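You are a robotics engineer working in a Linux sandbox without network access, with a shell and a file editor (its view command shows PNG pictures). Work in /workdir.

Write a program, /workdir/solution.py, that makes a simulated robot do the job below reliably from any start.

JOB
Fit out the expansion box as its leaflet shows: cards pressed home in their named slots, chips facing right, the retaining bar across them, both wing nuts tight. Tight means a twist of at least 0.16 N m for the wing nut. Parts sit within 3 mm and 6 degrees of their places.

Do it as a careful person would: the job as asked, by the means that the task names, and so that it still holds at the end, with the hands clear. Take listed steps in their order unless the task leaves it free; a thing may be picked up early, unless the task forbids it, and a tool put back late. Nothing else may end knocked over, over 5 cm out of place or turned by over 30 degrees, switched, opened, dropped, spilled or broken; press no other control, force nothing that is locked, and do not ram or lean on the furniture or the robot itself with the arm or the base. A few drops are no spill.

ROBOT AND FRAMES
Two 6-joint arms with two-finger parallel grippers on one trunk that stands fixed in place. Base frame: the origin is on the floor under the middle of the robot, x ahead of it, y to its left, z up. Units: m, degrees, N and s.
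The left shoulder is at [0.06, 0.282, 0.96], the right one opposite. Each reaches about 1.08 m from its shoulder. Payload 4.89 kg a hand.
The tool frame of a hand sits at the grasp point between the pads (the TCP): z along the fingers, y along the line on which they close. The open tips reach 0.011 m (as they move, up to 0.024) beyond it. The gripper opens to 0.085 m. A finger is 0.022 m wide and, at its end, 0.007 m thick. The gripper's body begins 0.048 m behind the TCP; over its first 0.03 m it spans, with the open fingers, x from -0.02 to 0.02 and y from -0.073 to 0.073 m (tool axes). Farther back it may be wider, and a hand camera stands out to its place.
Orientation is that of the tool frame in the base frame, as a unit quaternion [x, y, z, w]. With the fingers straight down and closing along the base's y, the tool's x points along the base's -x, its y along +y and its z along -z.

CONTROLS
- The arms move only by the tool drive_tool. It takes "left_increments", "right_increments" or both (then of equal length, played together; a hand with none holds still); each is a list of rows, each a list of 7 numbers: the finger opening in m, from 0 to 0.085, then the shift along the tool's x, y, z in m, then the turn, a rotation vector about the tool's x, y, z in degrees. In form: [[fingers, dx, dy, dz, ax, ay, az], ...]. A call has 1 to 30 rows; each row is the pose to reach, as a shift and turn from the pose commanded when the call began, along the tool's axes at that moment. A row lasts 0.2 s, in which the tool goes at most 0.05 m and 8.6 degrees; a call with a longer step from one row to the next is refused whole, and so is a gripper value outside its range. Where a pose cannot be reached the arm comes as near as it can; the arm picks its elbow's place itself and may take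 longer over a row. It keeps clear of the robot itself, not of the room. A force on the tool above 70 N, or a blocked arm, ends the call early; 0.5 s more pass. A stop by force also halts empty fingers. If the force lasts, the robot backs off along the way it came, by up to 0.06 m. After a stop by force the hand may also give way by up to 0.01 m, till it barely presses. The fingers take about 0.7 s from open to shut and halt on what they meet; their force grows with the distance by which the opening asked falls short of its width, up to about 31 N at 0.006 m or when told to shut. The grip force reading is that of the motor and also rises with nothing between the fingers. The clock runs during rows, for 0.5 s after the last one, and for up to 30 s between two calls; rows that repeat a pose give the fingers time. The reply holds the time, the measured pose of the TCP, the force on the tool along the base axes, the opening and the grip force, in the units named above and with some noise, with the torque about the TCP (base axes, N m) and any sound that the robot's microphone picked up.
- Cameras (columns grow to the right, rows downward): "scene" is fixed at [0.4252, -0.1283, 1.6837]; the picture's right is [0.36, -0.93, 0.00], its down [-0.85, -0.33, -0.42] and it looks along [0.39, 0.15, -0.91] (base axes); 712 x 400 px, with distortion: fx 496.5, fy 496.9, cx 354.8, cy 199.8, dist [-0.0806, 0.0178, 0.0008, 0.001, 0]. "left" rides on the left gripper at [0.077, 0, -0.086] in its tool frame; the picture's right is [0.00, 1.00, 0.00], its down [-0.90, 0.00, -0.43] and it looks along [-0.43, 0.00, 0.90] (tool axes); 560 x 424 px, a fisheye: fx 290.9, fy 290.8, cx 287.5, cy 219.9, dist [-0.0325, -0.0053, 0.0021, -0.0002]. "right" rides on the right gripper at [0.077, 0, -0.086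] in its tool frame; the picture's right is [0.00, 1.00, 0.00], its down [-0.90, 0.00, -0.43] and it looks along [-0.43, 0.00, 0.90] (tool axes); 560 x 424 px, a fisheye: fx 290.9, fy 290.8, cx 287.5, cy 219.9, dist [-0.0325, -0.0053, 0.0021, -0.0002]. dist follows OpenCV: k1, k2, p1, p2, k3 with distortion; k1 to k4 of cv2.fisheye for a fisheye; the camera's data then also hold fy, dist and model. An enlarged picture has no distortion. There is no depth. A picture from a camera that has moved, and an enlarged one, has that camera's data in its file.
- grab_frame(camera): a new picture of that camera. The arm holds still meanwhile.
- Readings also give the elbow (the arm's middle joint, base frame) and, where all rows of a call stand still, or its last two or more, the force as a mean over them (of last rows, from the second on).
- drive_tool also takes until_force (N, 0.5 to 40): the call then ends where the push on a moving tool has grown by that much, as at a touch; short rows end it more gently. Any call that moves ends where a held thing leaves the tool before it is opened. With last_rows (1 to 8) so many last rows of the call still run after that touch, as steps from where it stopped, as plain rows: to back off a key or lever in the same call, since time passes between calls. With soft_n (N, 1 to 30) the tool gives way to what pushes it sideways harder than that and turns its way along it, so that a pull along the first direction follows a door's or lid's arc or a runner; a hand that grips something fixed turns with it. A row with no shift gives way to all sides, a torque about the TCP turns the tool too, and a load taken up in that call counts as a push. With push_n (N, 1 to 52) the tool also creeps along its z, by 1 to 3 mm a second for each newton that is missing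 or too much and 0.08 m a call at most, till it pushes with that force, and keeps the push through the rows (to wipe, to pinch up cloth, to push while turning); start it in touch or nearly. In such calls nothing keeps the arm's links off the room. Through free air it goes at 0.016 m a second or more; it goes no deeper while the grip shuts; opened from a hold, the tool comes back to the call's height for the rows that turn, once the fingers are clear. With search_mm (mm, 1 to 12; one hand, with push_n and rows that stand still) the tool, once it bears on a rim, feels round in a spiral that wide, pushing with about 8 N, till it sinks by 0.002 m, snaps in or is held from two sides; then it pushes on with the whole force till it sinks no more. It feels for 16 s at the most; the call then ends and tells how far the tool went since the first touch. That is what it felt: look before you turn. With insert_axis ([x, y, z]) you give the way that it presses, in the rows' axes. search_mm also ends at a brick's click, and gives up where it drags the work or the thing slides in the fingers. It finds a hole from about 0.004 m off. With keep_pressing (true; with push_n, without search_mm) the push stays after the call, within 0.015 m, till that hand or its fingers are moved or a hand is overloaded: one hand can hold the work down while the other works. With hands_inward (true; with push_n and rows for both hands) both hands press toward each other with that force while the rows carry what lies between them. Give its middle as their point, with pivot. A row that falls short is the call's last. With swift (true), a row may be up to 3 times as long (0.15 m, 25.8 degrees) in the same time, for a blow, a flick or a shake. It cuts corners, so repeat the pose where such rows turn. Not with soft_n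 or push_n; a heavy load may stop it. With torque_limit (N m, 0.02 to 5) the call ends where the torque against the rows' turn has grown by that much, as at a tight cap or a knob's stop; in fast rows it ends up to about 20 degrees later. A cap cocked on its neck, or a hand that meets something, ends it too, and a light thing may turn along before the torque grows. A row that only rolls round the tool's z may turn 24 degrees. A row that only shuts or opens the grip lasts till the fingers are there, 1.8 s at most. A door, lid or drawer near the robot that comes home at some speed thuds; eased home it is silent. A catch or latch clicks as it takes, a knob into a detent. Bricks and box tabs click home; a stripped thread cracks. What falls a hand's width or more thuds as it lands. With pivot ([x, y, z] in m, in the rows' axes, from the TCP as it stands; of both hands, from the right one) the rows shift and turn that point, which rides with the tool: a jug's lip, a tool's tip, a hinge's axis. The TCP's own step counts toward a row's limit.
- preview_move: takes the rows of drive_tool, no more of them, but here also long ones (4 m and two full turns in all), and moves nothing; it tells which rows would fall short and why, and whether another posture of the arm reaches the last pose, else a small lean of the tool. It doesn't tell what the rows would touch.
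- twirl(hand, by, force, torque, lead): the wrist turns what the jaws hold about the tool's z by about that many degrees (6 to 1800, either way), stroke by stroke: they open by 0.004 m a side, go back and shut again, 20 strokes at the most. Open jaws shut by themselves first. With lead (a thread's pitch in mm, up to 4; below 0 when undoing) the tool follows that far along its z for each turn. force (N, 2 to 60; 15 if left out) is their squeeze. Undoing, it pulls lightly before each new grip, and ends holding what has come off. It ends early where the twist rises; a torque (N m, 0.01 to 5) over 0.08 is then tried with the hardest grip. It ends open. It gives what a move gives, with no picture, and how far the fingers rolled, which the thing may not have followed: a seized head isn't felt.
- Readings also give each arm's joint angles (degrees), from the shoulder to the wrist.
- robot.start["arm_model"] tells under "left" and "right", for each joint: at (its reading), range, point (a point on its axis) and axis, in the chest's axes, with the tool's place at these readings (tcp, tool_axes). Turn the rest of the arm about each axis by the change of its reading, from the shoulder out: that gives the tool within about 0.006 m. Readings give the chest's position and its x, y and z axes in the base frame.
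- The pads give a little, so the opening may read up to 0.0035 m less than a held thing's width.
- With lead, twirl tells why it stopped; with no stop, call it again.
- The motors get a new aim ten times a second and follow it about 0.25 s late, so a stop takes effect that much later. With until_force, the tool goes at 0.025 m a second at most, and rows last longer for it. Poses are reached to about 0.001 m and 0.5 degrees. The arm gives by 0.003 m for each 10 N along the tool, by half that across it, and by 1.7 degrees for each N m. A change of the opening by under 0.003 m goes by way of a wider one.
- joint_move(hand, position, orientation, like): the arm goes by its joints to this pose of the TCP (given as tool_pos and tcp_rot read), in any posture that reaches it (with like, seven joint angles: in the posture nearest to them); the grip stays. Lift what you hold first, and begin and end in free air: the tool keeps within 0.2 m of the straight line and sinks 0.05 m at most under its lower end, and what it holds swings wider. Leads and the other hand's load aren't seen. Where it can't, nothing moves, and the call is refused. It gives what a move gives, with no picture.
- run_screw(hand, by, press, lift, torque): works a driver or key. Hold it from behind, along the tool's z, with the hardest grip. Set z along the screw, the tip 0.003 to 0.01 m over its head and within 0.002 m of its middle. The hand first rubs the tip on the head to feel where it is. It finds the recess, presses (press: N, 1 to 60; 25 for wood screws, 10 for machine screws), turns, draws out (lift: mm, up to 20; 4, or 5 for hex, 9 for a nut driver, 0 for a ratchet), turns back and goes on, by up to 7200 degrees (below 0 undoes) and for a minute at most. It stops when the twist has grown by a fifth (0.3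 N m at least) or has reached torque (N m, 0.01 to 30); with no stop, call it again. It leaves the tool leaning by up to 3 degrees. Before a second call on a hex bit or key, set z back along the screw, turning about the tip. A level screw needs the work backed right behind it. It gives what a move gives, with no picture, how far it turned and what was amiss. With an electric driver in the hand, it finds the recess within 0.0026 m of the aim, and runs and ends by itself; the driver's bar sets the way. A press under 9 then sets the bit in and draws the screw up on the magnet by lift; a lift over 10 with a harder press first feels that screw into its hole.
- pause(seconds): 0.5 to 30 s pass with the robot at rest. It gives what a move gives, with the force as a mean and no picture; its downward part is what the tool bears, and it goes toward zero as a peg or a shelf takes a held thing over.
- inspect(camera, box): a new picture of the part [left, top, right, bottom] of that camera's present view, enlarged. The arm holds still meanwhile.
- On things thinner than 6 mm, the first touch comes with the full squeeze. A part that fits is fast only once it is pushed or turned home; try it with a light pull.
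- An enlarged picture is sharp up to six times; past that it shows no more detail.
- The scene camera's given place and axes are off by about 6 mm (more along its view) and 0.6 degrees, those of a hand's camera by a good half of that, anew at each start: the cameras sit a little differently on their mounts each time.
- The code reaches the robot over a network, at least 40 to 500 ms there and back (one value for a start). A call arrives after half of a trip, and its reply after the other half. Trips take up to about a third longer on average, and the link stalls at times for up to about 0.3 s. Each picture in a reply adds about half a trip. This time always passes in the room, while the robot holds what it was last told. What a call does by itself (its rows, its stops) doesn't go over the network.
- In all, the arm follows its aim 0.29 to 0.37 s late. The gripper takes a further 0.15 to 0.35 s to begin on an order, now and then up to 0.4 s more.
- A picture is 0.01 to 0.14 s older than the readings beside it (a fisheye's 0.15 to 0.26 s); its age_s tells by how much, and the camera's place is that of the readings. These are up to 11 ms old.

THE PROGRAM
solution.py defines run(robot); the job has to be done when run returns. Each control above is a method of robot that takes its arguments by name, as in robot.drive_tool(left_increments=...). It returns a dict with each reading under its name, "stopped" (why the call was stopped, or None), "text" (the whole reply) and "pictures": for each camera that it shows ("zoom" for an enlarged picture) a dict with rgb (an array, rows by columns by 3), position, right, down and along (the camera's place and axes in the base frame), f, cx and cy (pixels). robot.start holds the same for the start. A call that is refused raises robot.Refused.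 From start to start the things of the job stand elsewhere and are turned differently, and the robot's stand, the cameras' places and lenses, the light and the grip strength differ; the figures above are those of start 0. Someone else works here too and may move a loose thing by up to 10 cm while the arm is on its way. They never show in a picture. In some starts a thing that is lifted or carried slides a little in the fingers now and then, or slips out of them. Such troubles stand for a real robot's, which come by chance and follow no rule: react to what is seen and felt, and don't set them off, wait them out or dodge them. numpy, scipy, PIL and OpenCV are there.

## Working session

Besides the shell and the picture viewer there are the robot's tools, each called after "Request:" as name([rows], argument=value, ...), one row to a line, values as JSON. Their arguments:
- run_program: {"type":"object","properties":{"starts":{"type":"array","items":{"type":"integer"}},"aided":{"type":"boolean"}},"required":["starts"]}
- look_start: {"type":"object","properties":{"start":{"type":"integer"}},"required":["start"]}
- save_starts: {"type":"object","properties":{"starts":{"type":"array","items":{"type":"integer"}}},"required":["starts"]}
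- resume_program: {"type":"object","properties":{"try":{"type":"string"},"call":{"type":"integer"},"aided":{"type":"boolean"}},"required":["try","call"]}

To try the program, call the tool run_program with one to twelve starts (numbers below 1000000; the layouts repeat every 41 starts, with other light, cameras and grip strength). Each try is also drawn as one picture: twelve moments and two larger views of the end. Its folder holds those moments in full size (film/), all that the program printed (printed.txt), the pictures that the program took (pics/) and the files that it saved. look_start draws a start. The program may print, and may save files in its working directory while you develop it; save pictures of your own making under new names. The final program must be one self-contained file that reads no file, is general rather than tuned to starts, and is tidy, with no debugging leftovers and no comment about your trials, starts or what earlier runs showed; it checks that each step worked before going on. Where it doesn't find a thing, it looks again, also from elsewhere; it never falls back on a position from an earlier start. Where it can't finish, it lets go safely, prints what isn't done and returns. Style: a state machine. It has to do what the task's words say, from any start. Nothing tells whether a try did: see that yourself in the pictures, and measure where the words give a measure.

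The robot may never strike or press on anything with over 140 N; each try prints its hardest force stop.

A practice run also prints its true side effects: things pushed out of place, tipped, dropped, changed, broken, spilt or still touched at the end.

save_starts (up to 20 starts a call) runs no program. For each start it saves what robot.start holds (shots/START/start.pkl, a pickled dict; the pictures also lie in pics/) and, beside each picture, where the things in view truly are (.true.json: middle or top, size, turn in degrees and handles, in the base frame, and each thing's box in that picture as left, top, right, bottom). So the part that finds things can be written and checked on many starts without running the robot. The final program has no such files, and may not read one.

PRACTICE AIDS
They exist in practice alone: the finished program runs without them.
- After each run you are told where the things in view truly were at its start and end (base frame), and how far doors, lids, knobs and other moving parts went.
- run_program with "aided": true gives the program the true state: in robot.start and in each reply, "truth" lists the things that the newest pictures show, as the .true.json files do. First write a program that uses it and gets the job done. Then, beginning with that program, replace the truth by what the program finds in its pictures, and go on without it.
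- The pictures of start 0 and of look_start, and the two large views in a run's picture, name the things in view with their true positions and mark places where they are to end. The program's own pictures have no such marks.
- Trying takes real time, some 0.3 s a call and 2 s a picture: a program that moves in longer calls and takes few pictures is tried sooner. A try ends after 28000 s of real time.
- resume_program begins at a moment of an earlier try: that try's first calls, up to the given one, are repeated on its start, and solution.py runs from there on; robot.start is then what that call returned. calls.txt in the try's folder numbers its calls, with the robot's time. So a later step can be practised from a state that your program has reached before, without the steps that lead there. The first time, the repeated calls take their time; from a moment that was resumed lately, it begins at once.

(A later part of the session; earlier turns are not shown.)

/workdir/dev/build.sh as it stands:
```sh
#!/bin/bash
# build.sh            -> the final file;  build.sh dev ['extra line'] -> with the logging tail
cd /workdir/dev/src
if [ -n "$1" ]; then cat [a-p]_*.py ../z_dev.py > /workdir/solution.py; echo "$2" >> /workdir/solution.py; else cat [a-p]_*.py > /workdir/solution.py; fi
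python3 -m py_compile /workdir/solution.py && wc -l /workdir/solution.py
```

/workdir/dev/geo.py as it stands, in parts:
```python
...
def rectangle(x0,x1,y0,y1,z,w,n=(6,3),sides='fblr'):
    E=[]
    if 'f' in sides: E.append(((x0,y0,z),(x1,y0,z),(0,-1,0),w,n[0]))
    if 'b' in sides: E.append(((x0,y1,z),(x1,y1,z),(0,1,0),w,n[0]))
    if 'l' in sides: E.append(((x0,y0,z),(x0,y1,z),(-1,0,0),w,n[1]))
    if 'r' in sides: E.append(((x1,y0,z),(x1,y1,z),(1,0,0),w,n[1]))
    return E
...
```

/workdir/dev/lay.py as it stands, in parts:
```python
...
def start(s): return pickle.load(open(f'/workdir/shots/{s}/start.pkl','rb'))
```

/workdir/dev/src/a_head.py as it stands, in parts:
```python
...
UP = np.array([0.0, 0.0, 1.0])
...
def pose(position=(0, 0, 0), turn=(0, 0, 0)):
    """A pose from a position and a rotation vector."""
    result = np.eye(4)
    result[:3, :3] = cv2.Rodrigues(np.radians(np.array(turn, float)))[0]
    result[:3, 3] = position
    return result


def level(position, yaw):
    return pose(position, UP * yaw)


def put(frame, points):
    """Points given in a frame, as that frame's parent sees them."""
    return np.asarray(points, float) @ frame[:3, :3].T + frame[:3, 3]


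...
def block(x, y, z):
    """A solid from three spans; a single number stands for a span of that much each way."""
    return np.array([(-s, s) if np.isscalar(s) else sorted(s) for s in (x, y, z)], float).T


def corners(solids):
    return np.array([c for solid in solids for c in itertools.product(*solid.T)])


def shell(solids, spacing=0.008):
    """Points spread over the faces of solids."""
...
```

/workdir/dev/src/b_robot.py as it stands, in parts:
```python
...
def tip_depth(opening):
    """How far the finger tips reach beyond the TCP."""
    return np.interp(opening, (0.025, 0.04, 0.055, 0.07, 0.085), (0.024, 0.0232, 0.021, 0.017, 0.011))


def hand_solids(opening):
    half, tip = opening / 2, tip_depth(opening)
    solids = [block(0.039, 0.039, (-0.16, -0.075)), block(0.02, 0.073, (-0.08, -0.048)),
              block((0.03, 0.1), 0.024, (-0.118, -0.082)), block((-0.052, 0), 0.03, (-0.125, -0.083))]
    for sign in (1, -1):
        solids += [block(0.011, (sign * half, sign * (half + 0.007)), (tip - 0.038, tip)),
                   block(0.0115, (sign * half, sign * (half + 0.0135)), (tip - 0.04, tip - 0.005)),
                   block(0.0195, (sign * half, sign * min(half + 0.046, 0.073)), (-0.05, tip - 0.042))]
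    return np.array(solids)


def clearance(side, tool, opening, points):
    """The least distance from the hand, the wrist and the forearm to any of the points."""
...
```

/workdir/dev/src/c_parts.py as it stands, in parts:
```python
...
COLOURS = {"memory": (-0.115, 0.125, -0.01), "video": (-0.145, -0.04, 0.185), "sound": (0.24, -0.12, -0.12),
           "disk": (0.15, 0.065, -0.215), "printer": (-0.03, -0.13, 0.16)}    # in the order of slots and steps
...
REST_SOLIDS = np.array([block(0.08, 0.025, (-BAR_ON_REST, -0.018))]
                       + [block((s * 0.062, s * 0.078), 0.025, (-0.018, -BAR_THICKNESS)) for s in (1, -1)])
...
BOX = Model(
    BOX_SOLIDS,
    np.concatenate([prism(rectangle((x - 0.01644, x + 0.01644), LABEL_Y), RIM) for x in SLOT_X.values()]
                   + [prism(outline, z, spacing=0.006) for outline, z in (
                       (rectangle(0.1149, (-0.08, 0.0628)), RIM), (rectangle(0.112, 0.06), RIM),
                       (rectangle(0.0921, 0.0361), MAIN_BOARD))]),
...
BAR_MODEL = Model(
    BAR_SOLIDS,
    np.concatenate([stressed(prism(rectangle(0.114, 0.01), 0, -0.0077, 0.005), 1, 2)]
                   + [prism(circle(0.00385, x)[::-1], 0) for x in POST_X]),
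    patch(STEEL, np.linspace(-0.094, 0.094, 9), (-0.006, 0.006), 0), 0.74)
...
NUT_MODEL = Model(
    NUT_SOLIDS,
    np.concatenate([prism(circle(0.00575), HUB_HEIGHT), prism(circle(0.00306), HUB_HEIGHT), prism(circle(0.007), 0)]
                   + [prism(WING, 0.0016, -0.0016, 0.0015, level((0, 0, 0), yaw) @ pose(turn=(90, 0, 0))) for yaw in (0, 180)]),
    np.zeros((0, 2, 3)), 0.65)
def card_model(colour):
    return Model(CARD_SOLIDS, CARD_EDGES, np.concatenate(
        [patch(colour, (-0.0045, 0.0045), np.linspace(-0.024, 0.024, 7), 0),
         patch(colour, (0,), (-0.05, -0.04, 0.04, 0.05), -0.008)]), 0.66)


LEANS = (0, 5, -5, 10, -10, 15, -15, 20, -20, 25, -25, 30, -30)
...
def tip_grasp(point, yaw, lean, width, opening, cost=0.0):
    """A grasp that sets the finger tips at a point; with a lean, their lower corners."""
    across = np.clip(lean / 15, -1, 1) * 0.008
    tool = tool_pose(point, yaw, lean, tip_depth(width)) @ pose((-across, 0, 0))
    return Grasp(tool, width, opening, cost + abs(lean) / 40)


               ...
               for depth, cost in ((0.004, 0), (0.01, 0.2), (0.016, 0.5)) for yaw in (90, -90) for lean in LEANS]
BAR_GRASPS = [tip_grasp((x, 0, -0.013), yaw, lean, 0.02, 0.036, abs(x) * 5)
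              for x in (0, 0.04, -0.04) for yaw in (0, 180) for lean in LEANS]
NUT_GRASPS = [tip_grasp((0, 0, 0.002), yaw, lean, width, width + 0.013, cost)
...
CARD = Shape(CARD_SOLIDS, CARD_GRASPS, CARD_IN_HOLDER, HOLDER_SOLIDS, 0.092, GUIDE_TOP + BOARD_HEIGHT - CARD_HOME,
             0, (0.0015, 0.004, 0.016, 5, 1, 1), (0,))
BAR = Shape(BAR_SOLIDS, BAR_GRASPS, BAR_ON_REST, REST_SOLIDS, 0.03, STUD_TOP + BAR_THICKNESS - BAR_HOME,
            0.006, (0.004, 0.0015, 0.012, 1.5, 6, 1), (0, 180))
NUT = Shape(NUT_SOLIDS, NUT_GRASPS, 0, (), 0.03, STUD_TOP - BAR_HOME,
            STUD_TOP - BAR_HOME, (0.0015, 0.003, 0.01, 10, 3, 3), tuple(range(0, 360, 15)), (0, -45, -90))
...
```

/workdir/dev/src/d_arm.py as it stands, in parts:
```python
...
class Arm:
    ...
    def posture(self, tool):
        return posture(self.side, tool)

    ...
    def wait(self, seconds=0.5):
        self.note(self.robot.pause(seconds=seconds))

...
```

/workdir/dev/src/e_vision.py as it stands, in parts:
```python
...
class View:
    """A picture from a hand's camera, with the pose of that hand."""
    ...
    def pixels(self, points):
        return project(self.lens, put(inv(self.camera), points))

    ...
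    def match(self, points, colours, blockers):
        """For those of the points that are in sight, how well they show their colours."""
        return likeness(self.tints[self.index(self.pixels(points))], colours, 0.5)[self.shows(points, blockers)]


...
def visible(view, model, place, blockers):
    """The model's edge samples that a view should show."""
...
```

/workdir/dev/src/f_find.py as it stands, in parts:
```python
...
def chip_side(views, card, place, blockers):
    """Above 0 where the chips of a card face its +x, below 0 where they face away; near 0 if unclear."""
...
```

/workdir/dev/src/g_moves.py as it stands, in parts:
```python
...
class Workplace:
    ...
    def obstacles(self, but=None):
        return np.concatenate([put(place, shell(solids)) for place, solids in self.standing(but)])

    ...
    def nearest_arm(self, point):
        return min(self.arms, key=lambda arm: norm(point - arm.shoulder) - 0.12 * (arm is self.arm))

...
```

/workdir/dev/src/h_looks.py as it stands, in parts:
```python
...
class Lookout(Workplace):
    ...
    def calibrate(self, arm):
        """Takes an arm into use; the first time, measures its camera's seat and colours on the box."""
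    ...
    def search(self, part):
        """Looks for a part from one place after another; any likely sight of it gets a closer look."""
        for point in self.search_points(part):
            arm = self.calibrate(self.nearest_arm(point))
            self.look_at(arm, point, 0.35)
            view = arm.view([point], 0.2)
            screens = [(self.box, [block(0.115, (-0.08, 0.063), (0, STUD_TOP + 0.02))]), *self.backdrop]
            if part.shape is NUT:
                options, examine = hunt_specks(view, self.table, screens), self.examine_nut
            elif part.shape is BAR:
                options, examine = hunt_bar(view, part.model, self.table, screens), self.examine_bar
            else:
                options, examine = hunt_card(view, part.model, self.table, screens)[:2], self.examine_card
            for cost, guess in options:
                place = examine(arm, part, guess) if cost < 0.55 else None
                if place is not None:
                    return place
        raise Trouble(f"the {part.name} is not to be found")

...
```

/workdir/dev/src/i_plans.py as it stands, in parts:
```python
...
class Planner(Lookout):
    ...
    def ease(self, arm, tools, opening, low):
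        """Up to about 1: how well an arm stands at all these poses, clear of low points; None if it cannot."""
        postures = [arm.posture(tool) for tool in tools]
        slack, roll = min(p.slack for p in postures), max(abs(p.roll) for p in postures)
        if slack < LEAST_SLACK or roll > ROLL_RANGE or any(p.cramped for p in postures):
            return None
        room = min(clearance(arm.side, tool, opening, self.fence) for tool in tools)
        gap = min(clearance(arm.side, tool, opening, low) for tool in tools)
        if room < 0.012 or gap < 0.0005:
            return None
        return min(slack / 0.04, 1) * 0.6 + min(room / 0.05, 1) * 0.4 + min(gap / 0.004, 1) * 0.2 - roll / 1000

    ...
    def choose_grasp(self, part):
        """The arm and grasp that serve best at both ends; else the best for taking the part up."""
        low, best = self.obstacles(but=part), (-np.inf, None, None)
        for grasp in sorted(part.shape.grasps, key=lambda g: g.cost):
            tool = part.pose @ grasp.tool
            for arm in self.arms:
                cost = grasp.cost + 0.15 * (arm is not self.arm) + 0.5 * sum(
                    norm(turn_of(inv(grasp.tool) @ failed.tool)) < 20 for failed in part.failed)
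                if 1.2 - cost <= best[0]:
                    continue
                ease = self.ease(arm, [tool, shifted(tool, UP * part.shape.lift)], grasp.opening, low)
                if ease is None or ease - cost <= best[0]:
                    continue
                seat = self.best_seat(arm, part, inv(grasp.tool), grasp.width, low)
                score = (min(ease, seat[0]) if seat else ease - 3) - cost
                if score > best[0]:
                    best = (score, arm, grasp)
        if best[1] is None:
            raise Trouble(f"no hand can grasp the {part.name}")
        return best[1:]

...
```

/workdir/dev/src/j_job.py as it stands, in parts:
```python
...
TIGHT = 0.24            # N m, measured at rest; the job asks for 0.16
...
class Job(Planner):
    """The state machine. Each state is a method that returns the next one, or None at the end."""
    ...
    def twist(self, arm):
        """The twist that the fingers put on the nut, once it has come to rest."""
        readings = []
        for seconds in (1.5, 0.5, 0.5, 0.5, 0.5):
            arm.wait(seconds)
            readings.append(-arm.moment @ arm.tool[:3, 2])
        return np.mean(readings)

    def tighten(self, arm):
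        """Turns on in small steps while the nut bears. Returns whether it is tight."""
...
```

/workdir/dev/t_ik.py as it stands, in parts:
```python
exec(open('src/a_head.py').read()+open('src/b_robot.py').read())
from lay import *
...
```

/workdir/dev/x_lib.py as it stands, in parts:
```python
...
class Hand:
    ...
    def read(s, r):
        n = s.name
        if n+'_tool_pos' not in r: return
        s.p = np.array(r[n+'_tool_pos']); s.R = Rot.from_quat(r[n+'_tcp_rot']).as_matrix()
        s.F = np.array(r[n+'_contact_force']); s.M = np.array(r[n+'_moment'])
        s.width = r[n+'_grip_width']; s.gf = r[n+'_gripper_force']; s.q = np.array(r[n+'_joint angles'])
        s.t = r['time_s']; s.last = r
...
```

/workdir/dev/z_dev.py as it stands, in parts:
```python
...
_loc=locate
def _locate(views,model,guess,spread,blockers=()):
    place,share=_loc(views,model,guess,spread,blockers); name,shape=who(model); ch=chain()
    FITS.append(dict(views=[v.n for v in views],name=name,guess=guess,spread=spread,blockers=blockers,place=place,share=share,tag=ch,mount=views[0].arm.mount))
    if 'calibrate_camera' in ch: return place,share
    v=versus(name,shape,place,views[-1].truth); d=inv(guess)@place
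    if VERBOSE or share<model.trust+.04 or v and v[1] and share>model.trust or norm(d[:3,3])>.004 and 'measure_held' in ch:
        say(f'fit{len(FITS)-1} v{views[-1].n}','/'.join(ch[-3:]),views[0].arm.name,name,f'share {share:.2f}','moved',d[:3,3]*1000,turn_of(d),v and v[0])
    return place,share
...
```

```bash
cd /workdir; sed -n 418,530p runs/026_start0/calls.txt | awk '{printf "%s:%s:%s ", $1,$2,substr($4,1,2)}'; echo; cat > dev/off.py <<'EOF'
"offline harness: load the sources, make Views out of logs"
import glob,os,pickle,types,time,sys
SRC=sorted(os.path.basename(p) for p in glob.glob('/workdir/dev/src/[a-p]_*.py'))
for n in SRC: exec(compile(open('/workdir/dev/src/'+n).read(),n,'exec'))
from PIL import Image, ImageDraw
from geo import stack
np.set_printoptions(precision=4,suppress=True,linewidth=170)
class FArm:
    def __init__(s,name): s.name=name
def load(run):
    return pickle.load(open(glob.glob(f'/workdir/runs/{run}*/log.pkl')[0],'rb'))
def mk(e):
    a=FArm(e['hand']); a.tool=e['tool']; a.width=e['width']; a.mount=e['mount']; a.balance=e['balance']; v=View(a,e['pic']); v.e=e; return v
def tr(e,name): return [t for t in e['truth'] if t['name']==name]
def tbox(L,e=None):
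    for x in ([e] if e else [])+L:
        t=tr(x,'expansion box')
        if t: return level((*t[0]['centre'][:2],.74),t[0]['yaw'])@pose((0,.0085,0))
def tpose(t,shape):
    c=np.array(t['centre'],float); return level(c+UP*{CARD:.043,BAR:.004,NUT:-.0083}[shape],t['yaw'])
def draw(v,pts=(),scale=1,label='',col='magenta',im=None):
    if im is None:
        im=Image.fromarray(np.clip(v.image,0,255).astype(np.uint8)); im=im.resize((int(im.width*scale),int(im.height*scale)),Image.LANCZOS)
    d=ImageDraw.Draw(im)
    if len(pts):
        for u in (v.pixels(pts)+.5)*scale: d.rectangle([u[0]-.6,u[1]-.6,u[0]+.4,u[1]+.4],fill=col)
    d.text((3,3),label,fill='cyan'); return im
def sheet(ims,cols=3,name='a'):
    w=max(i.width for i in ims); h=max(i.height for i in ims); S=Image.new('RGB',(w*min(cols,len(ims)),h*((len(ims)+cols-1)//cols)))
    for k,i in enumerate(ims): S.paste(i,(k%cols*w,k//cols*h))
    S.save(f'/workdir/view/{name}.png')
def model_of(name):
    return BOX if 'box' in name else BAR_MODEL if 'bar' in name else NUT_MODEL if 'nut' in name else card_model(COLOURS[name.split()[0]])
def fakejob(L,n):
    "a Job with the state of view n, roughly"
    import lay
    j=Job(types.SimpleNamespace(start=lay.start(0))); e=L[n]; j.box=e['box']; j.backdrop=e['backdrop']; return j
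EOF
cat > dev/sv.py <<'EOF'
"sv.py run v12 f30 ... : views, or fits drawn on their last view"
from off import *
L,F=load(sys.argv[1]); ims=[]; sc=float(os.environ.get('S',.75))
for a in sys.argv[2:]:
    if a[0]=='v': e=L[int(a[1:])]; ims.append(draw(mk(e),(),sc,a+' '+'/'.join(e['tag'][-3:-1])))
    else:
        f=F[int(a[1:])]; v=mk(L[f['views'][-1]]); v.arm.mount=f['mount']; m=model_of(f['name'])
        ims.append(draw(v,put(f['place'],visible(v,m,f['place'],f['blockers'])[:,0]),sc,f"{a} {f['name']} {f['share']:.2f}"))
sheet(ims,int(os.environ.get('C',3)))
EOF
cat dev/lay.py; cd dev; cat > t1.py <<'EOF'
from off import *
L,F=load('026')
j=fakejob(L,76); bar=j.parts[5]
for p in j.parts[:5]: p.seated=True
bar.pose=F[56]['place']; j.stands=[(bar.pose,REST_SOLIDS)]
low=j.obstacles(but=bar); arm=j.arms[0]
for g in BAR_GRASPS:
    t=bar.pose@g.tool; p=arm.posture(t)
    if abs(p.roll)<172: print(np.round(g.tool[:3,3],3),round(g.cost,2),'slack %.3f roll %.0f gap %.4f stand %.4f'%(p.slack,p.roll,clearance(1,t,g.opening,low),clearance(1,t,g.opening,put(bar.pose,shell(REST_SOLIDS)))))
EOF
python3 t1.py
```

```text
418:648.0:dr 419:650.5:dr 420:651.7:pa 421:651.9:in 422:652.6:in 423:655.9:dr 424:657.2:pa 425:658.5:dr 426:659.7:pa 427:661.0:dr 428:662.3:pa 429:664.8:dr 430:666.5:dr 431:669.2:dr 432:670.6:dr 433:673.3:dr 434:675.2:dr 435:676.9:dr 436:679.7:dr 437:681.1:dr 438:682.8:dr 439:685.5:dr 440:687.4:dr 441:688.8:dr 442:691.5:dr 443:693.0:dr 444:694.5:dr 445:697.3:dr 446:699.2:dr 447:700.9:dr 448:703.5:dr 449:705.0:dr 450:706.5:dr 451:709.1:dr 452:711.0:dr 453:712.7:dr 454:715.4:dr 455:716.8:dr 456:718.5:dr 457:721.2:dr 458:723.0:dr 459:724.8:dr 460:727.5:dr 461:729.0:dr 462:730.7:dr 463:733.3:dr 464:735.2:dr 465:736.9:dr 466:739.6:dr 467:741.1:dr 468:742.7:dr 469:745.5:dr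 470:747.3:dr 471:749.0:dr 472:751.7:dr 473:753.2:dr 474:754.7:dr 475:757.4:dr 476:759.3:dr 477:760.8:dr 478:763.5:dr 479:765.0:dr 480:766.7:dr 481:769.4:dr 482:771.3:dr 483:773.0:dr 484:775.7:dr 485:777.1:dr 486:778.8:dr 487:781.5:dr 488:783.4:dr 489:785.1:dr 490:787.7:dr 491:789.2:dr 492:790.9:dr 493:793.6:dr 494:795.5:dr 495:797.1:dr 496:800.0:dr 497:801.5:dr 498:803.8:pa 499:805.0:pa 500:806.2:pa 501:807.5:pa 502:808.7:pa 503:811.1:dr 504:813.3:pa 505:814.6:pa 506:815.8:pa 507:817.1:pa 508:818.4:pa 509:820.1:dr 510:822.4:pa 511:823.6:pa 512:824.9:pa 513:826.1:pa 514:827.4:pa 515:829.0:dr 516:831.3:pa 517:832.5:pa 518:833.8:pa 519:835.0:pa 520:836.3:pa 521:837.9:dr 522:840.2:pa 523:841.4:pa 524:842.7:pa 525:844.0:pa 526:845.2:pa 527:846.8:dr 528:848.3:dr 529:852.8:dr 530:854.1:pa 
import json,pickle,numpy as np,os
def layout(s):
    th={}
    for c in ['scene','left','right']:
        for t in json.load(open(f'/workdir/shots/{s}/pics/000_{c}.true.json'))['things']:
            th[(t['name'],tuple(t['centre']))]=t
    T={}
    for k,t in sorted(th.items()): T.setdefault(t['name'],[]).append(t)
    b=T['expansion box'][0]; a=np.radians(b['yaw']); b['origin']=np.array(b['centre'][:2])+0.0085*np.array([-np.sin(a),np.cos(a)])
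    return T
def start(s): return pickle.load(open(f'/workdir/shots/{s}/start.pkl','rb'))
[-0.     0.     0.011] 0.0 slack 0.225 roll -7 gap -0.0085 stand 0.0056
[0.001 0.    0.011] 0.12 slack 0.245 roll -7 gap -0.0087 stand 0.0052
[-0.001  0.     0.011] 0.12 slack 0.204 roll -6 gap -0.0085 stand 0.0052
[0.001 0.    0.012] 0.25 slack 0.264 roll -7 gap -0.0087 stand 0.0048
[-0.001  0.     0.012] 0.25 slack 0.182 roll -6 gap -0.0085 stand 0.0048
[0.002 0.    0.012] 0.38 slack 0.283 roll -7 gap -0.0088 stand 0.0049
[-0.002  0.     0.012] 0.38 slack 0.160 roll -6 gap -0.0085 stand 0.0049
[-0.001  0.     0.012] 0.5 slack 0.302 roll -7 gap -0.0101 stand 0.0046
[0.001 0.    0.012] 0.5 slack 0.136 roll -5 gap -0.0074 stand 0.0046
[-0.003  0.     0.012] 0.62 slack 0.320 roll -7 gap -0.0114 stand 0.0043
[0.003 0.    0.012] 0.62 slack 0.111 roll -5 gap -0.0064 stand 0.0043
[-0.005  0.     0.012] 0.75 slack 0.335 roll -7 gap -0.0116 stand 0.0041
[0.005 0.    0.012] 0.75 slack 0.087 roll -5 gap -0.0042 stand 0.0041
[0.04  0.    0.011] 0.2 slack 0.186 roll -6 gap -0.0012 stand 0.0056
[0.041 0.    0.011] 0.33 slack 0.206 roll -6 gap -0.0026 stand 0.0051
[0.039 0.    0.011] 0.33 slack 0.165 roll -6 gap -0.0012 stand 0.0050
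[0.041 0.    0.012] 0.45 slack 0.226 roll -7 gap -0.0064 stand 0.0046
[0.039 0.    0.012] 0.45 slack 0.143 roll -6 gap -0.0012 stand 0.0052
[0.042 0.    0.012] 0.57 slack 0.244 roll -7 gap -0.0074 stand 0.0038
[0.038 0.    0.012] 0.57 slack 0.121 roll -5 gap -0.0012 stand 0.0049
[0.039 0.    0.012] 0.7 slack 0.263 roll -7 gap -0.0085 stand 0.0048
[0.041 0.    0.012] 0.7 slack 0.097 roll -5 gap 0.0003 stand 0.0047
[0.037 0.    0.012] 0.82 slack 0.281 roll -7 gap -0.0086 stand 0.0051
[0.043 0.    0.012] 0.82 slack 0.072 roll -5 gap 0.0003 stand 0.0044
[0.035 0.    0.012] 0.95 slack 0.297 roll -7 gap -0.0086 stand 0.0049
[0.045 0.    0.012] 0.95 slack 0.048 roll -4 gap 0.0018 stand 0.0041
[-0.04   0.     0.011] 0.2 slack 0.263 roll -7 gap -0.0084 stand 0.0056
[-0.039  0.     0.011] 0.33 slack 0.284 roll -7 gap -0.0089 stand 0.0050
[-0.041  0.     0.011] 0.33 slack 0.242 roll -7 gap -0.0089 stand 0.0051
[-0.039  0.     0.012] 0.45 slack 0.303 roll -7 gap -0.0097 stand 0.0052
[-0.041  0.     0.012] 0.45 slack 0.221 roll -6 gap -0.0091 stand 0.0046
[-0.038  0.     0.012] 0.57 slack 0.321 roll -8 gap -0.0098 stand 0.0049
[-0.042  0.     0.012] 0.57 slack 0.199 roll -6 gap -0.0090 stand 0.0038
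[-0.041  0.     0.012] 0.7 slack 0.340 roll -8 gap -0.0111 stand 0.0047
[-0.039  0.     0.012] 0.7 slack 0.174 roll -6 gap -0.0108 stand 0.0048
[-0.043  0.     0.012] 0.82 slack 0.358 roll -8 gap -0.0116 stand 0.0044
[-0.037  0.     0.012] 0.82 slack 0.150 roll -5 gap -0.0104 stand 0.0051
[-0.045  0.     0.012] 0.95 slack 0.373 roll -8 gap -0.0143 stand 0.0041
[-0.035  0.     0.012] 0.95 slack 0.126 roll -5 gap -0.0101 stand 0.0049
```

```bash
cd /workdir/dev; S=.6 C=4 python3 sv.py 026 v38 v39 f28 f29 f30 v45 v46 f32; cat > t1.py <<'EOF'
from off import *
L,F=load('026')
for k in (12,20,28,29,30,32,40,48):
    f=F[k]; vs=[mk(L[n]) for n in f['views']]; m=model_of(f['name'])
    out=[]
    for side in (1,-1):
        face=put(f['place'],[(side*.001,y,z) for y in np.linspace(-.046,.046,40) for z in np.linspace(-.06,-.02,20)])
        for v in vs:
            ex=put(inv(f['place']),v.eye)[0]
            if side*ex>.015:
                mm=v.match(face,m.spots[0,1],[(f['place'],m.solids),*f['blockers']]); out.append((side,round(ex,3),len(mm),round(float(mm.mean()),2)))
    print(k,f['name'],chip_side(vs,m,f['place'],f['blockers']),out)
EOF
python3 t1.py
```

```text
12 memory card -0.8637715961101298 [(1, np.float64(0.064), 620, 0.68), (-1, np.float64(-0.045), 484, 0.09)]
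20 video card 0.4820071123350552 [(1, np.float64(0.047), 509, 0.38), (-1, np.float64(-0.065), 620, 0.73)]
28 sound card 0.0 [(1, np.float64(0.203), 777, 0.89), (1, np.float64(0.179), 776, 0.87)]
29 sound card 0.0 [(1, np.float64(0.203), 777, 0.89), (1, np.float64(0.179), 776, 0.87), (1, np.float64(0.204), 777, 0.86)]
30 sound card 0.0 [(1, np.float64(0.204), 777, 0.89), (1, np.float64(0.18), 776, 0.88), (1, np.float64(0.204), 777, 0.87), (1, np.float64(0.169), 775, 0.89)]
32 sound card -0.7523451788012455 [(1, np.float64(0.069), 651, 0.91), (-1, np.float64(-0.043), 484, 0.22)]
40 disk card -0.5714319082594764 [(1, np.float64(0.062), 620, 0.99), (-1, np.float64(-0.05), 536, 0.42)]
48 printer card 0.48931469773273883 [(1, np.float64(0.057), 570, 0.36), (-1, np.float64(-0.055), 570, 0.7)]
```

View /workdir/view/a.png

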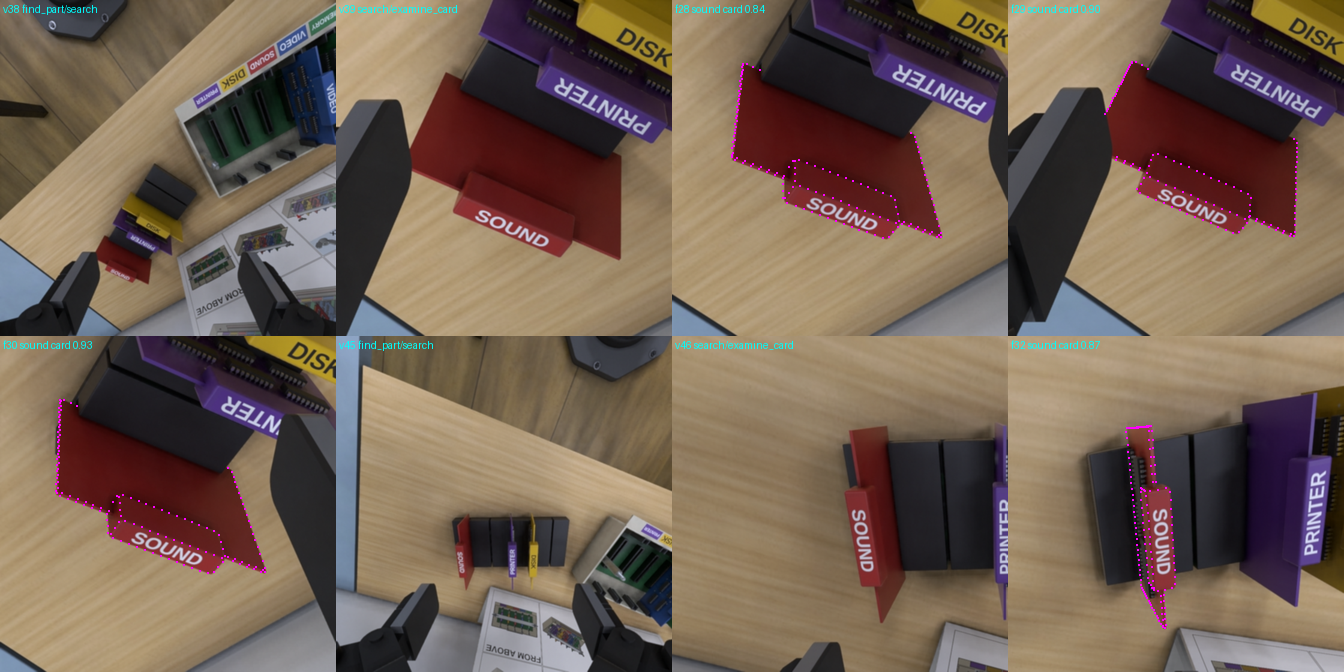

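```bash
cd /workdir/dev/src; python3 - <<'EOF'
import re
def sub(f,a,b,n=1):
    s=open(f).read(); assert s.count(a)>=1,(f,a); open(f,'w').write(s.replace(a,b) if n==0 else s.replace(a,b,n))
sub('c_parts.py','''BAR_GRASPS = [tip_grasp((x, 0, -0.013), yaw, lean, 0.02, 0.036, abs(x) * 5)
              for x in (0, 0.04, -0.04) for yaw in (0, 180) for lean in LEANS]''',
'''BAR_GRASPS = [tip_grasp((x, 0, z), yaw, lean, 0.02, 0.036, cost + abs(x) * 5)
              for z, reach, cost in ((-0.013, 0.047, 0), (-0.006, 0.075, 0.7)) for x in np.linspace(-reach, reach, 5)
              for yaw in (0, 180) for lean in LEANS]''')
sub('b_robot.py','''    half, tip = opening / 2, tip_depth(opening)
    solids = [block(0.039, 0.039, (-0.16, -0.075)), block(0.02, 0.073, (-0.08, -0.048)),''',
'''    half, tip, knuckles = opening / 2, tip_depth(opening), min(0.065 + 0.11 * opening, 0.073)
    solids = [block(0.039, 0.039, (-0.16, -0.075)), block(0.02, knuckles, (-0.08, -0.048)),''')
sub('i_plans.py','''        gap = min(clearance(arm.side, tool, opening, low) for tool in tools)
''','''        gap = min(min(clearance(arm.side, tool, opening, low),
                      put(tool, corners(hand_solids(opening)))[:, 2].min() - self.table + 0.002) for tool in tools)
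''')
sub('i_plans.py','min(gap / 0.004, 1) * 0.2 - roll','min(gap / 0.004, 1) * 0.4 - roll')
sub('i_plans.py','if 1.2 - cost <= best[0]:','if 1.4 - cost <= best[0]:')
sub('h_looks.py','''                place = examine(arm, part, guess) if cost < 0.55 else None
                if place is not None:
                    return place''','''                place = examine(self.calibrate(self.nearest_arm(guess[:3, 3])), part, guess) if cost < 0.55 else None
                if place is not None:
                    return place''')
sub('j_job.py','''        readings = []
        for seconds in (1.5, 0.5, 0.5, 0.5, 0.5):
            arm.wait(seconds)
            readings.append(-arm.moment @ arm.tool[:3, 2])
        return np.mean(readings)''','''        readings = []
        for seconds in (1.5, 0.5, 0.5, 0.5, 0.5):
            arm.wait(seconds)
            readings.append(-arm.moment @ arm.tool[:3, 2])
            if np.mean(readings) < TIGHT - 0.04:
                break
        return np.mean(readings)''')
EOF
cd ..; cat t_plan2.py | head -50
```

```text
exec(''.join(open(f'src/{n}.py').read() for n in ('a_head','b_robot','c_parts')))
from lay import *
for s in range(40):
    T=layout(s); b=T['expansion box'][0]; B=level((*b['origin'],.74),b['yaw'])
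    for n in COLOURS:
        if n+' card' not in T: continue
        c=T[n+' card'][0]; A=level((*c['centre'][:2],.831),c['yaw']); G=B@pose((SLOT_X[n],0,CARD_HOME)); o={}
        for h,sd in SIDES.items():
            for g in CARD_GRASPS:
                a,bb=A@g.tool,G@g.tool
                ps=[posture(sd,t) for t in (a,shifted(a,UP*.09),bb,shifted(bb,UP*.09))]
                sl=min(p.slack for p in ps)
                if sl>.01:
                    key=(h[0],abs(ps[0].roll)>90); v=(g.cost-min(sl,.03)*20,round(g.cost*40),int(sl*1000),round(ps[0].roll,1),round(ps[2].roll,1))
                    o[key]=min(o.get(key,v),v)
        if not any(max(abs(v[3]),abs(v[4]))<170 for v in o.values()): print(s,n,{k:v[1:] for k,v in o.items()})
```

```bash
cd /workdir; dev/build.sh dev
```

```text
1594 /workdir/solution.py
```

Request:
run_program(starts=[1,6,13,3], aided=true)

```text
start 1: the program ran to its end; ended at 1150 s after 659 calls; force stops 0; side effects: none; picture: runs/027_start1/film.png
truly, at the start (base frame, m): expansion box middle [0.841, -0.022, 0.8], turned -85.0 degrees; retaining bar middle [0.84, 0.172, 0.759], turned -11.0 degrees; memory card middle [0.797, -0.327, 0.788], turned -93.0 degrees; video card middle [0.804, -0.217, 0.788], turned 87.0 degrees; sound card middle [0.795, -0.363, 0.788], turned -93.0 degrees; disk card middle [0.801, -0.255, 0.788], turned -93.0 degrees; printer card middle [0.799, -0.289, 0.788], turned 87.0 degrees; wing nut middle [0.765, 0.298, 0.748], turned 0.0 degrees; wing nut middle [0.962, 0.296, 0.748], turned -12.0 degrees; bar rest middle [0.84, 0.172, 0.747], turned -101.0 degrees; card holder middle [0.799, -0.29, 0.752], turned -93.0 degrees; microswitch middle [0.633, -0.69, 0.745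], turned 70.0 degrees
truly, at the end (base frame, m): expansion box middle [0.84, -0.022, 0.8], turned -85.0 degrees; retaining bar middle [0.848, -0.022, 0.849], turned -85.0 degrees; memory card middle [0.842, 0.05, 0.801], turned -85.0 degrees; video card middle [0.845, 0.015, 0.801], turned -85.0 degrees; sound card middle [0.849, -0.021, 0.801], turned -84.0 degrees; disk card middle [0.852, -0.057, 0.801], turned -85.0 degrees; printer card middle [0.856, -0.093, 0.801], turned -85.0 degrees; wing nut middle [0.859, -0.125, 0.861], turned -128.0 degrees; wing nut middle [0.839, 0.082, 0.861], turned -5.0 degrees; folded club t-shirt middle [0.582, 0.588, 0.771], turned -89.0 degrees; folded club t-shirt middle [0.585, 0.592, 0.75], turned -91.0 degrees
  0.0] yaw 0.1 tilt 0.4/0
the video card is in place
   # 286s c172 fit31 v43 carry/measure_held/measure left sound card share 0.68 moved [2.7 3.0 0.1] [-0.3  0.3  0.3] err [ 2.1 -2.7 -0.3] yaw 0.7 tilt 0.0/0
the sound card is in place
   # 351s c213 fit39 v53 carry/measure_held/measure left disk card share 0.72 moved [ 1.6  1.6 -9.3] [ 1.1 -0.0  0.4] err [ 1.3 -1.0  0.3] yaw 0.8 tilt 1.2/1
   # 351s c214 fit40 v54 carry/measure_held/measure right disk card share 0.96 moved [-0.3 -0.5 -9.4] [ 0.0 -0.1  0.1] err [-0.8  0.6  0.1] yaw 0.5 tilt 1.2/1
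   # 365s c223 fit41 v55 carry/measure_held/measure left disk card share 0.81 moved [1.9 1.4 0.0] [ 0.3 -0.2  0.4] err [ 1.9 -1.3 -0.2] yaw 0.9 tilt 0.4/0
the disk card is in place
   # 418s c255 fit47 v63 carry/measure_held/measure left printer card share 0.64 moved [ 3.0  1.4 -0.4] [-0.1  0.2  0.2] err [ 1.9 -3.0 -0.5] yaw -0.2 tilt 0.8/1
   # 418s c256 fit48 v64 carry/measure_held/measure right printer card share 0.85 moved [ 0.4 -0.6  1.8] [ 4.1  0.1 -0.2] err [ 2.8 -0.4  1.7] yaw -0.6 tilt 4.1/1
   # 434s c267 fit49 v65 carry/measure_held/measure left printer card share 0.64 moved [ 2.4  1.9 -2.4] [-3.9  0.1  0.4] err [ 2.0 -2.8 -0.5] yaw -0.3 tilt 4.1/4
   # 434s c268 fit50 v66 carry/measure_held/measure right printer card share 0.84 moved [-0.1 -0.6 -2.1] [ 1.8 -0.4 -0.2] err [ 3.6 -0.5 -0.2] yaw -0.9 tilt 1.6/4
   # 447s c277 fit51 v67 carry/measure_held/measure left printer card share 0.68 moved [1.4 1.4 0.1] [-5.4  0.1  0.8] err [ 1.5 -1.5 -0.8] yaw 0.0 tilt 5.6/6
   # 447s c278 fit52 v68 carry/measure_held/measure right printer card share 0.74 moved [-0.3 -0.9 -3.9] [ 0.1 -0.1  0.4] err [-1.3 -0.2 -4.8] yaw -0.4 tilt 5.6/6
   # 454s c283 fit53 v69 carry/measure_held/measure left printer card share 0.67 moved [1.3 1.9 4.2] [-0.3  0.1  0.4] err [ 1.7 -1.9 -0.2] yaw 0.0 tilt 0.3/1
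   # 454s c284 fit54 v70 carry/measure_held/measure right printer card share 0.92 moved [0.0 0.5 0.6] [ 0.0 -0.2 -0.1] err [ 0.3 -1.0 -3.8] yaw -0.5 tilt 0.1/1
the printer card is in place
   # 513s c316 stopped: stopped in row 8 (left hand): the held thing left the tool; the commanded pose is now the measured one
TROUBLE [512.6, 316] carry the retaining bar slipped out of the left hand
the retaining bar is in place
the left wing nut is tight at 0.26 N m
the left wing nut is in place
the right wing nut is tight at 0.25 N m
the right wing nut is in place
   # 1145s c658 finish None right
left: [] [1149.5, 659] 99 views 1025s real

start 6: the program ran to its end; ended at 918 s after 585 calls; force stops 0; side effects: none; picture: runs/027_start6/film.png
truly, at the start (base frame, m): expansion box middle [0.51, -0.491, 0.8], turned -139.0 degrees; retaining bar middle [0.723, -0.364, 0.759], turned -49.0 degrees; memory card middle [0.263, -0.713, 0.788], turned -140.0 degrees; video card middle [0.347, -0.642, 0.788], turned 40.0 degrees; sound card middle [0.235, -0.736, 0.788], turned -140.0 degrees; disk card middle [0.318, -0.666, 0.788], turned -140.0 degrees; printer card middle [0.292, -0.688, 0.788], turned 40.0 degrees; wing nut middle [0.643, -0.226, 0.748], turned -46.0 degrees; wing nut middle [0.728, -0.201, 0.748], turned -110.0 degrees; stick shaft middle [-0.04, -0.957, 0.788], turned -135.0 degrees; card holder middle [0.291, -0.689, 0.752], turned -140.0 degrees; gate plate middle [-0.068, -0.929, 0.761], turned -135.0 degrees; parts rest middle [-0.055, -0.942, 0.749], turned -135.0 degrees
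truly, at the end (base frame, m): expansion box middle [0.51, -0.49, 0.8], turned -139.0 degrees; retaining bar middle [0.515, -0.497, 0.849], turned -140.0 degrees; memory card middle [0.57, -0.45, 0.801], turned -139.0 degrees; video card middle [0.543, -0.473, 0.801], turned -139.0 degrees; sound card middle [0.515, -0.497, 0.801], turned -139.0 degrees; disk card middle [0.488, -0.52, 0.801], turned -139.0 degrees; printer card middle [0.461, -0.544, 0.801], turned -139.0 degrees; wing nut middle [0.594, -0.429, 0.861], turned -105.0 degrees; wing nut middle [0.437, -0.565, 0.861], turned -124.0 degrees; card holder middle [0.291, -0.689, 0.752], turned -140.0 degrees; stick shaft middle [-0.04, -0.957, 0.788], turned -135.0 degrees; gate plate middle [-0.068, -0.929, 0.761], turned -135.0 degrees
6] [0.2 0.2 0.2] err [-1.9 -4.9  0.5] yaw -0.3 tilt 0.3/0
   # 121s c84 fit13 v23 _run_code/check_seat/measure right memory card share 0.98 moved [-0.0 -0.2 -0.9] [-1.2 -0.2  0.1] err [-0.7  0.5  2.5] yaw -0.3 tilt 1.2/0
the memory card is in place
   # 157s c107 fit17 v29 carry/measure_held/measure left video card share 0.63 moved [6.6 4.4 0.4] [ 0.3 -0.4 -0.1] err [-2.6 -7.2  0.8] yaw 0.4 tilt 0.3/0
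   # 166s c115 fit19 v31 carry/measure_held/measure left video card share 0.70 moved [ 1.5 -1.1  2.7] [-1.8  0.6 -0.2] err [-2.3  1.5  2.7] yaw -0.6 tilt 2.0/1
   # 177s c125 fit21 v33 carry/measure_held/measure left video card share 0.66 moved [ 3.8 -0.9  2.4] [ 2.0 -0.1  0.6] err [-3.4 -2.4  1.6] yaw 0.9 tilt 2.2/1
   # 177s c126 fit22 v34 carry/measure_held/measure right video card share 0.79 moved [0.0 0.9 2.2] [0.0 0.2 0.0] err [ 0.7 -1.1  1.5] yaw 0.4 tilt 2.3/1
   # 187s c135 fit23 v35 carry/measure_held/measure left video card share 0.73 moved [ 1.9 -1.8  0.6] [-2.6  0.9 -0.3] err [-2.9  0.8  2.3] yaw -0.5 tilt 2.7/1
the video card is in place
   # 238s c169 fit29 v43 carry/measure_held/measure left sound card share 0.68 moved [ 3.1 -1.1  1.4] [ 0.5 -0.2  0.6] err [-3.2 -0.6  2.0] yaw 0.4 tilt 0.4/0
   # 248s c177 fit31 v45 carry/measure_held/measure left sound card share 0.56 moved [4.2 0.7 1.6] [-0.5  0.0 -0.1] err [-2.5 -3.7  0.5] yaw -0.1 tilt 0.5/1
the sound card is in place
   # 300s c215 fit37 v53 carry/measure_held/measure left disk card share 0.60 moved [5.5 1.5 1.4] [ 0.2  0.5 -0.0] err [-3.2 -5.1  0.9] yaw 0.4 tilt 0.9/1
   # 307s c221 fit39 v55 carry/measure_held/measure left disk card share 0.66 moved [ 6.4  2.7 -0.1] [0.2 0.1 0.1] err [-2.8 -6.1  0.3] yaw -0.1 tilt 0.2/0
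the disk card is in place
   # 358s c254 fit45 v63 carry/measure_held/measure left printer card share 0.52 moved [ 4.9 -0.9  1.8] [0.5 0.3 0.2] err [-3.7 -3.8  0.9] yaw 0.4 tilt 0.7/1
   # 368s c262 fit47 v65 carry/measure_held/measure left printer card share 0.61 moved [5.3 1.9 0.5] [ 0.1 -0.0  0.1] err [-3.1 -5.0  0.6] yaw -0.5 tilt 0.2/0
the printer card is in place
   # 433s c307 fit55 v74 lower_bar/measure_held/measure right retaining bar share 0.98 moved [0.3 0.0 0.2] [-0.1  0.2  0.0] err [-0.0 -0.1  2.1] yaw -0.2 tilt 0.2/0
the retaining bar is in place
the left wing nut is tight at 0.24 N m
the left wing nut is in place
the right wing nut is tight at 0.29 N m
the right wing nut is in place
   # 910s c583 finish None right
left: [] [917.6, 585] 92 views 869s real

start 13: the program ran to its end; ended at 31 s after 23 calls; force stops 0; side effects: none; picture: runs/027_start13/film.png
truly, at the start (base frame, m): expansion box middle [0.453, 0.52, 0.8], turned -139.0 degrees; retaining bar middle [0.342, 0.609, 0.759], turned 49.0 degrees; memory card middle [0.661, 0.313, 0.788], turned -23.0 degrees; video card middle [0.559, 0.356, 0.788], turned 157.0 degrees; sound card middle [0.694, 0.3, 0.788], turned -23.0 degrees; disk card middle [0.595, 0.341, 0.788], turned -23.0 degrees; printer card middle [0.626, 0.328, 0.788], turned 157.0 degrees; wing nut middle [0.245, 0.713, 0.748], turned 132.0 degrees; wing nut middle [0.277, 0.759, 0.748], turned -171.0 degrees; bar rest middle [0.342, 0.609, 0.747], turned -41.0 degrees; expansion box leaflet middle [0.638, 0.616, 0.889], turned -47.0 degrees; microswitch middle [0.794, -0.111, 0.745], turned 115.0 degrees; card holder middle [0.627, 0.328, 0.752], turned -23.0 degrees; microswitch middle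 [0.836, -0.166, 0.745], turned -120.0 degrees; microswitch middle [0.874, -0.117, 0.745], turned 55.0 degrees
truly, at the end (base frame, m): expansion box middle [0.453, 0.52, 0.8], turned -139.0 degrees; retaining bar middle [0.342, 0.609, 0.759], turned 49.0 degrees; memory card middle [0.661, 0.313, 0.788], turned -23.0 degrees; video card middle [0.559, 0.356, 0.788], turned 157.0 degrees; sound card middle [0.694, 0.3, 0.788], turned -23.0 degrees; disk card middle [0.595, 0.341, 0.788], turned -23.0 degrees; printer card middle [0.626, 0.328, 0.788], turned 157.0 degrees; wing nut middle [0.245, 0.713, 0.748], turned 132.0 degrees; wing nut middle [0.277, 0.759, 0.748], turned -171.0 degrees
m and 6.0 degrees) [-61.5, -55.5, 0.0, 117.3, 75.6, 76.1, -43.5] [-30.1, -7.3, 0.0, 100.0, 78.8, 69.0, -125.0]
TROUBLE [24.7, 17] survey the left arm: a move fell short
   # 25s c17 survey memory card left
   # 26s c18 left hand out of reach, approached as far as the arm can: row 1 (row 1: the arm would meet the robot's body; short by 0.011 m and 6.0 degrees) [-61.5, -55.5, 0.0, 117.3, 75.6, 76.1, -43.5] [-30.1, -7.3, 0.0, 100.0, 78.8, 69.0, -125.0]
TROUBLE [25.6, 18] survey the left arm: a move fell short
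   # 26s c18 survey memory card left
   # 27s c19 left hand out of reach, approached as far as the arm can: row 1 (row 1: the arm would meet the robot's body; short by 0.024 m and 6.0 degrees) [-61.5, -55.5, 0.0, 117.3, 75.6, 76.1, -43.5] [-30.1, -7.3, 0.0, 100.0, 78.8, 69.0, -125.0]
TROUBLE [26.6, 19] survey the left arm: a move fell short
   # 27s c19 survey memory card left
   # 28s c20 left hand out of reach, approached as far as the arm can: row 1 (row 1: the arm would meet the robot's body; short by 0.021 m and 6.0 degrees) [-61.5, -55.5, 0.0, 117.3, 75.6, 76.1, -43.5] [-30.1, -7.3, 0.0, 100.0, 78.8, 69.0, -125.0]
TROUBLE [27.6, 20] survey the left arm: a move fell short
   # 28s c20 give_up memory card left
   # 28s c20 finish memory card left
   # 29s c21 left hand out of reach, approached as far as the arm can: row 1 (row 1: the arm would meet the robot's body; short by 0.035 m and 5.0 degrees) [-61.5, -55.5, 0.0, 117.3, 75.6, 76.1, -43.5] [-30.1, -7.3, 0.0, 100.0, 78.8, 69.0, -125.0]
TROUBLE [28.6, 21] finish the left arm: a move fell short
   # 29s c21 give_up memory card left
   # 29s c21 finish memory card left
   # 30s c22 left hand out of reach, approached as far as the arm can: row 1 (row 1: the arm would meet the robot's body; short by 0.034 m and 5.0 degrees) [-61.5, -55.5, 0.0, 117.3, 75.6, 76.1, -43.5] [-30.1, -7.3, 0.0, 100.0, 78.8, 69.0, -125.0]
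TROUBLE [29.5, 22] finish the left arm: a move fell short
   # 30s c22 give_up memory card left
   # 30s c22 finish memory card left
   # 30s c23 left hand out of reach, approached as far as the arm can: row 1 (row 1: the arm would meet the robot's body; short by 0.035 m and 5.0 degrees) [-61.5, -55.5, 0.0, 117.3, 75.6, 76.1, -43.5] [-30.1, -7.3, 0.0, 100.0, 78.8, 69.0, -125.0]
TROUBLE [30.5, 23] finish the left arm: a move fell short
left: ['memory card', 'video card', 'sound card', 'disk card', 'printer card', 'retaining bar', 'left wing nut', 'right wing nut'] [30.5, 23] 3 views 28s real

start 3: the program ran to its end; ended at 721 s after 439 calls; force stops 0; side effects: none; picture: runs/027_start3/film.png
truly, at the start (base frame, m): expansion box middle [0.799, -0.015, 0.8], turned -97.0 degrees; retaining bar middle [0.776, 0.179, 0.759], turned 4.0 degrees; memory card middle [0.801, -0.34, 0.788], turned -86.0 degrees; video card middle [0.793, -0.23, 0.788], turned 94.0 degrees; sound card middle [0.803, -0.376, 0.788], turned -86.0 degrees; disk card middle [0.795, -0.268, 0.788], turned -86.0 degrees; printer card middle [0.798, -0.302, 0.788], turned 94.0 degrees; wing nut middle [0.782, 0.342, 0.748], turned 32.0 degrees; wing nut middle [0.979, 0.222, 0.748], turned 35.0 degrees; bar rest middle [0.776, 0.179, 0.747], turned -86.0 degrees; card holder middle [0.798, -0.303, 0.752], turned -86.0 degrees; expansion box leaflet middle [0.968, -0.065, 0.889], turned -90.0 degrees; microswitch middle [0.583, -0.69, 0.745], turned 70.0 degrees
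truly, at the end (base frame, m): expansion box middle [0.799, -0.015, 0.8], turned -97.0 degrees; retaining bar middle [0.776, 0.179, 0.759], turned 4.0 degrees; memory card middle [0.816, 0.056, 0.801], turned -97.0 degrees; video card middle [0.812, 0.02, 0.801], turned -97.0 degrees; sound card middle [0.803, -0.376, 0.788], turned -86.0 degrees; disk card middle [0.795, -0.268, 0.788], turned -86.0 degrees; printer card middle [0.798, -0.302, 0.788], turned 94.0 degrees; wing nut middle [0.782, 0.342, 0.748], turned 32.0 degrees; wing nut middle [0.979, 0.222, 0.748], turned 35.0 degrees; folded club t-shirt middle [0.532, 0.588, 0.771], turned -89.0 degrees; folded club t-shirt middle [0.535, 0.592, 0.75], turned -91.0 degrees
   # 0s c0 find_box memory card left
   # 9s c6 survey memory card left
   # 127s c90 fit17 v25 carry/measure_held/measure left memory card share 0.61 moved [ 1.4  1.9 -1.1] [-0.6  0.2  0.1] err [ 1.2 -1.2 -1.1] yaw 0.0 tilt 0.4/0
the memory card is in place
   # 178s c128 fit23 v33 carry/measure_held/measure left video card share 0.68 moved [ 0.7 -0.5 -0.3] [0.4 0.3 0.5] err [ 0.2 -0.6  0.3] yaw 0.6 tilt 0.5/0
   # 191s c140 fit25 v35 carry/measure_held/measure left video card share 0.71 moved [ 3.4  3.1 -2.8] [-0.4  0.2  0.1] err [ 2.0 -3.2 -2.2] yaw -0.3 tilt 0.7/0
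   # 191s c141 fit26 v36 carry/measure_held/measure right video card share 0.76 moved [ 0.1 -2.3 -2.3] [-0.0  0.0 -0.1] err [-3.1  0.6 -1.6] yaw -0.5 tilt 0.6/0
   # 194s c144 fit27 v37 carry/measure_held/measure left video card share 0.66 moved [1.7 4.0 0.5] [-0.3 -0.0 -0.1] err [ 0.8 -1.6 -1.1] yaw -0.6 tilt 0.6/0
   # 206s c156 fit29 v39 carry/measure_held/measure left video card share 0.67 moved [-2.1  1.0  1.7] [-1.8  0.4  0.6] err [-1.1  2.3  1.4] yaw 0.8 tilt 1.9/1
   # 222s c170 fit31 v41 _run_code/check_seat/measure right video card share 0.94 moved [0.2 1.9 4.2] [-0.2  0.1 -0.0] err [1.6 0.2 7.3] yaw 0.4 tilt 0.3/0
TROUBLE [222.4, 170] check_seat the video card does not sit in its place
TROUBLE [262.9, 192] find_part the video card is not to be found
TROUBLE [304.8, 215] find_part the video card is not to be found
TROUBLE [346.1, 237] find_part the video card is not to be found
TROUBLE [389.4, 261] find_part the video card is not to be found
TROUBLE [430.2, 283] find_part the video card is not to be found
TROUBLE [471.4, 305] find_part the video card is not to be found
TROUBLE [512.4, 327] find_part the video card is not to be found
TROUBLE [553.6, 349] find_part the video card is not to be found
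TROUBLE [594.4, 371] find_part the video card is not to be found
TROUBLE [635.0, 393] find_part the video card is not to be found
TROUBLE [676.0, 415] find_part the video card is not to be found
TROUBLE [718.0, 438] find_part the video card is not to be found
   # 718s c438 give_up video card left
   # 718s c438 finish video card left
left: ['video card', 'sound card', 'disk card', 'printer card', 'retaining bar', 'left wing nut', 'right wing nut'] [721.1, 439] 114 views 624s real
```

```bash
cd /workdir/dev; S=.78 C=3 python3 sv.py 027_start3 f24 f26 f28 f30 f31 f25; cut -c1-200 ../runs/027_start13/printed.txt | head -5
```

```text
   # 0s c0 find_box memory card left
   # 11s c6 survey memory card left
   # 16s c8 left hand out of reach, approached as far as the arm can: row 2 (row 2: the arm would meet the robot's body; short by 0.016 m and 4.0 degrees) [-60.3, -55.0, 0.0, 117.1, 76.0, 76.8, -42.4]
TROUBLE [16.0, 8] survey the left arm: a move fell short
   # 16s c8 survey memory card left
```

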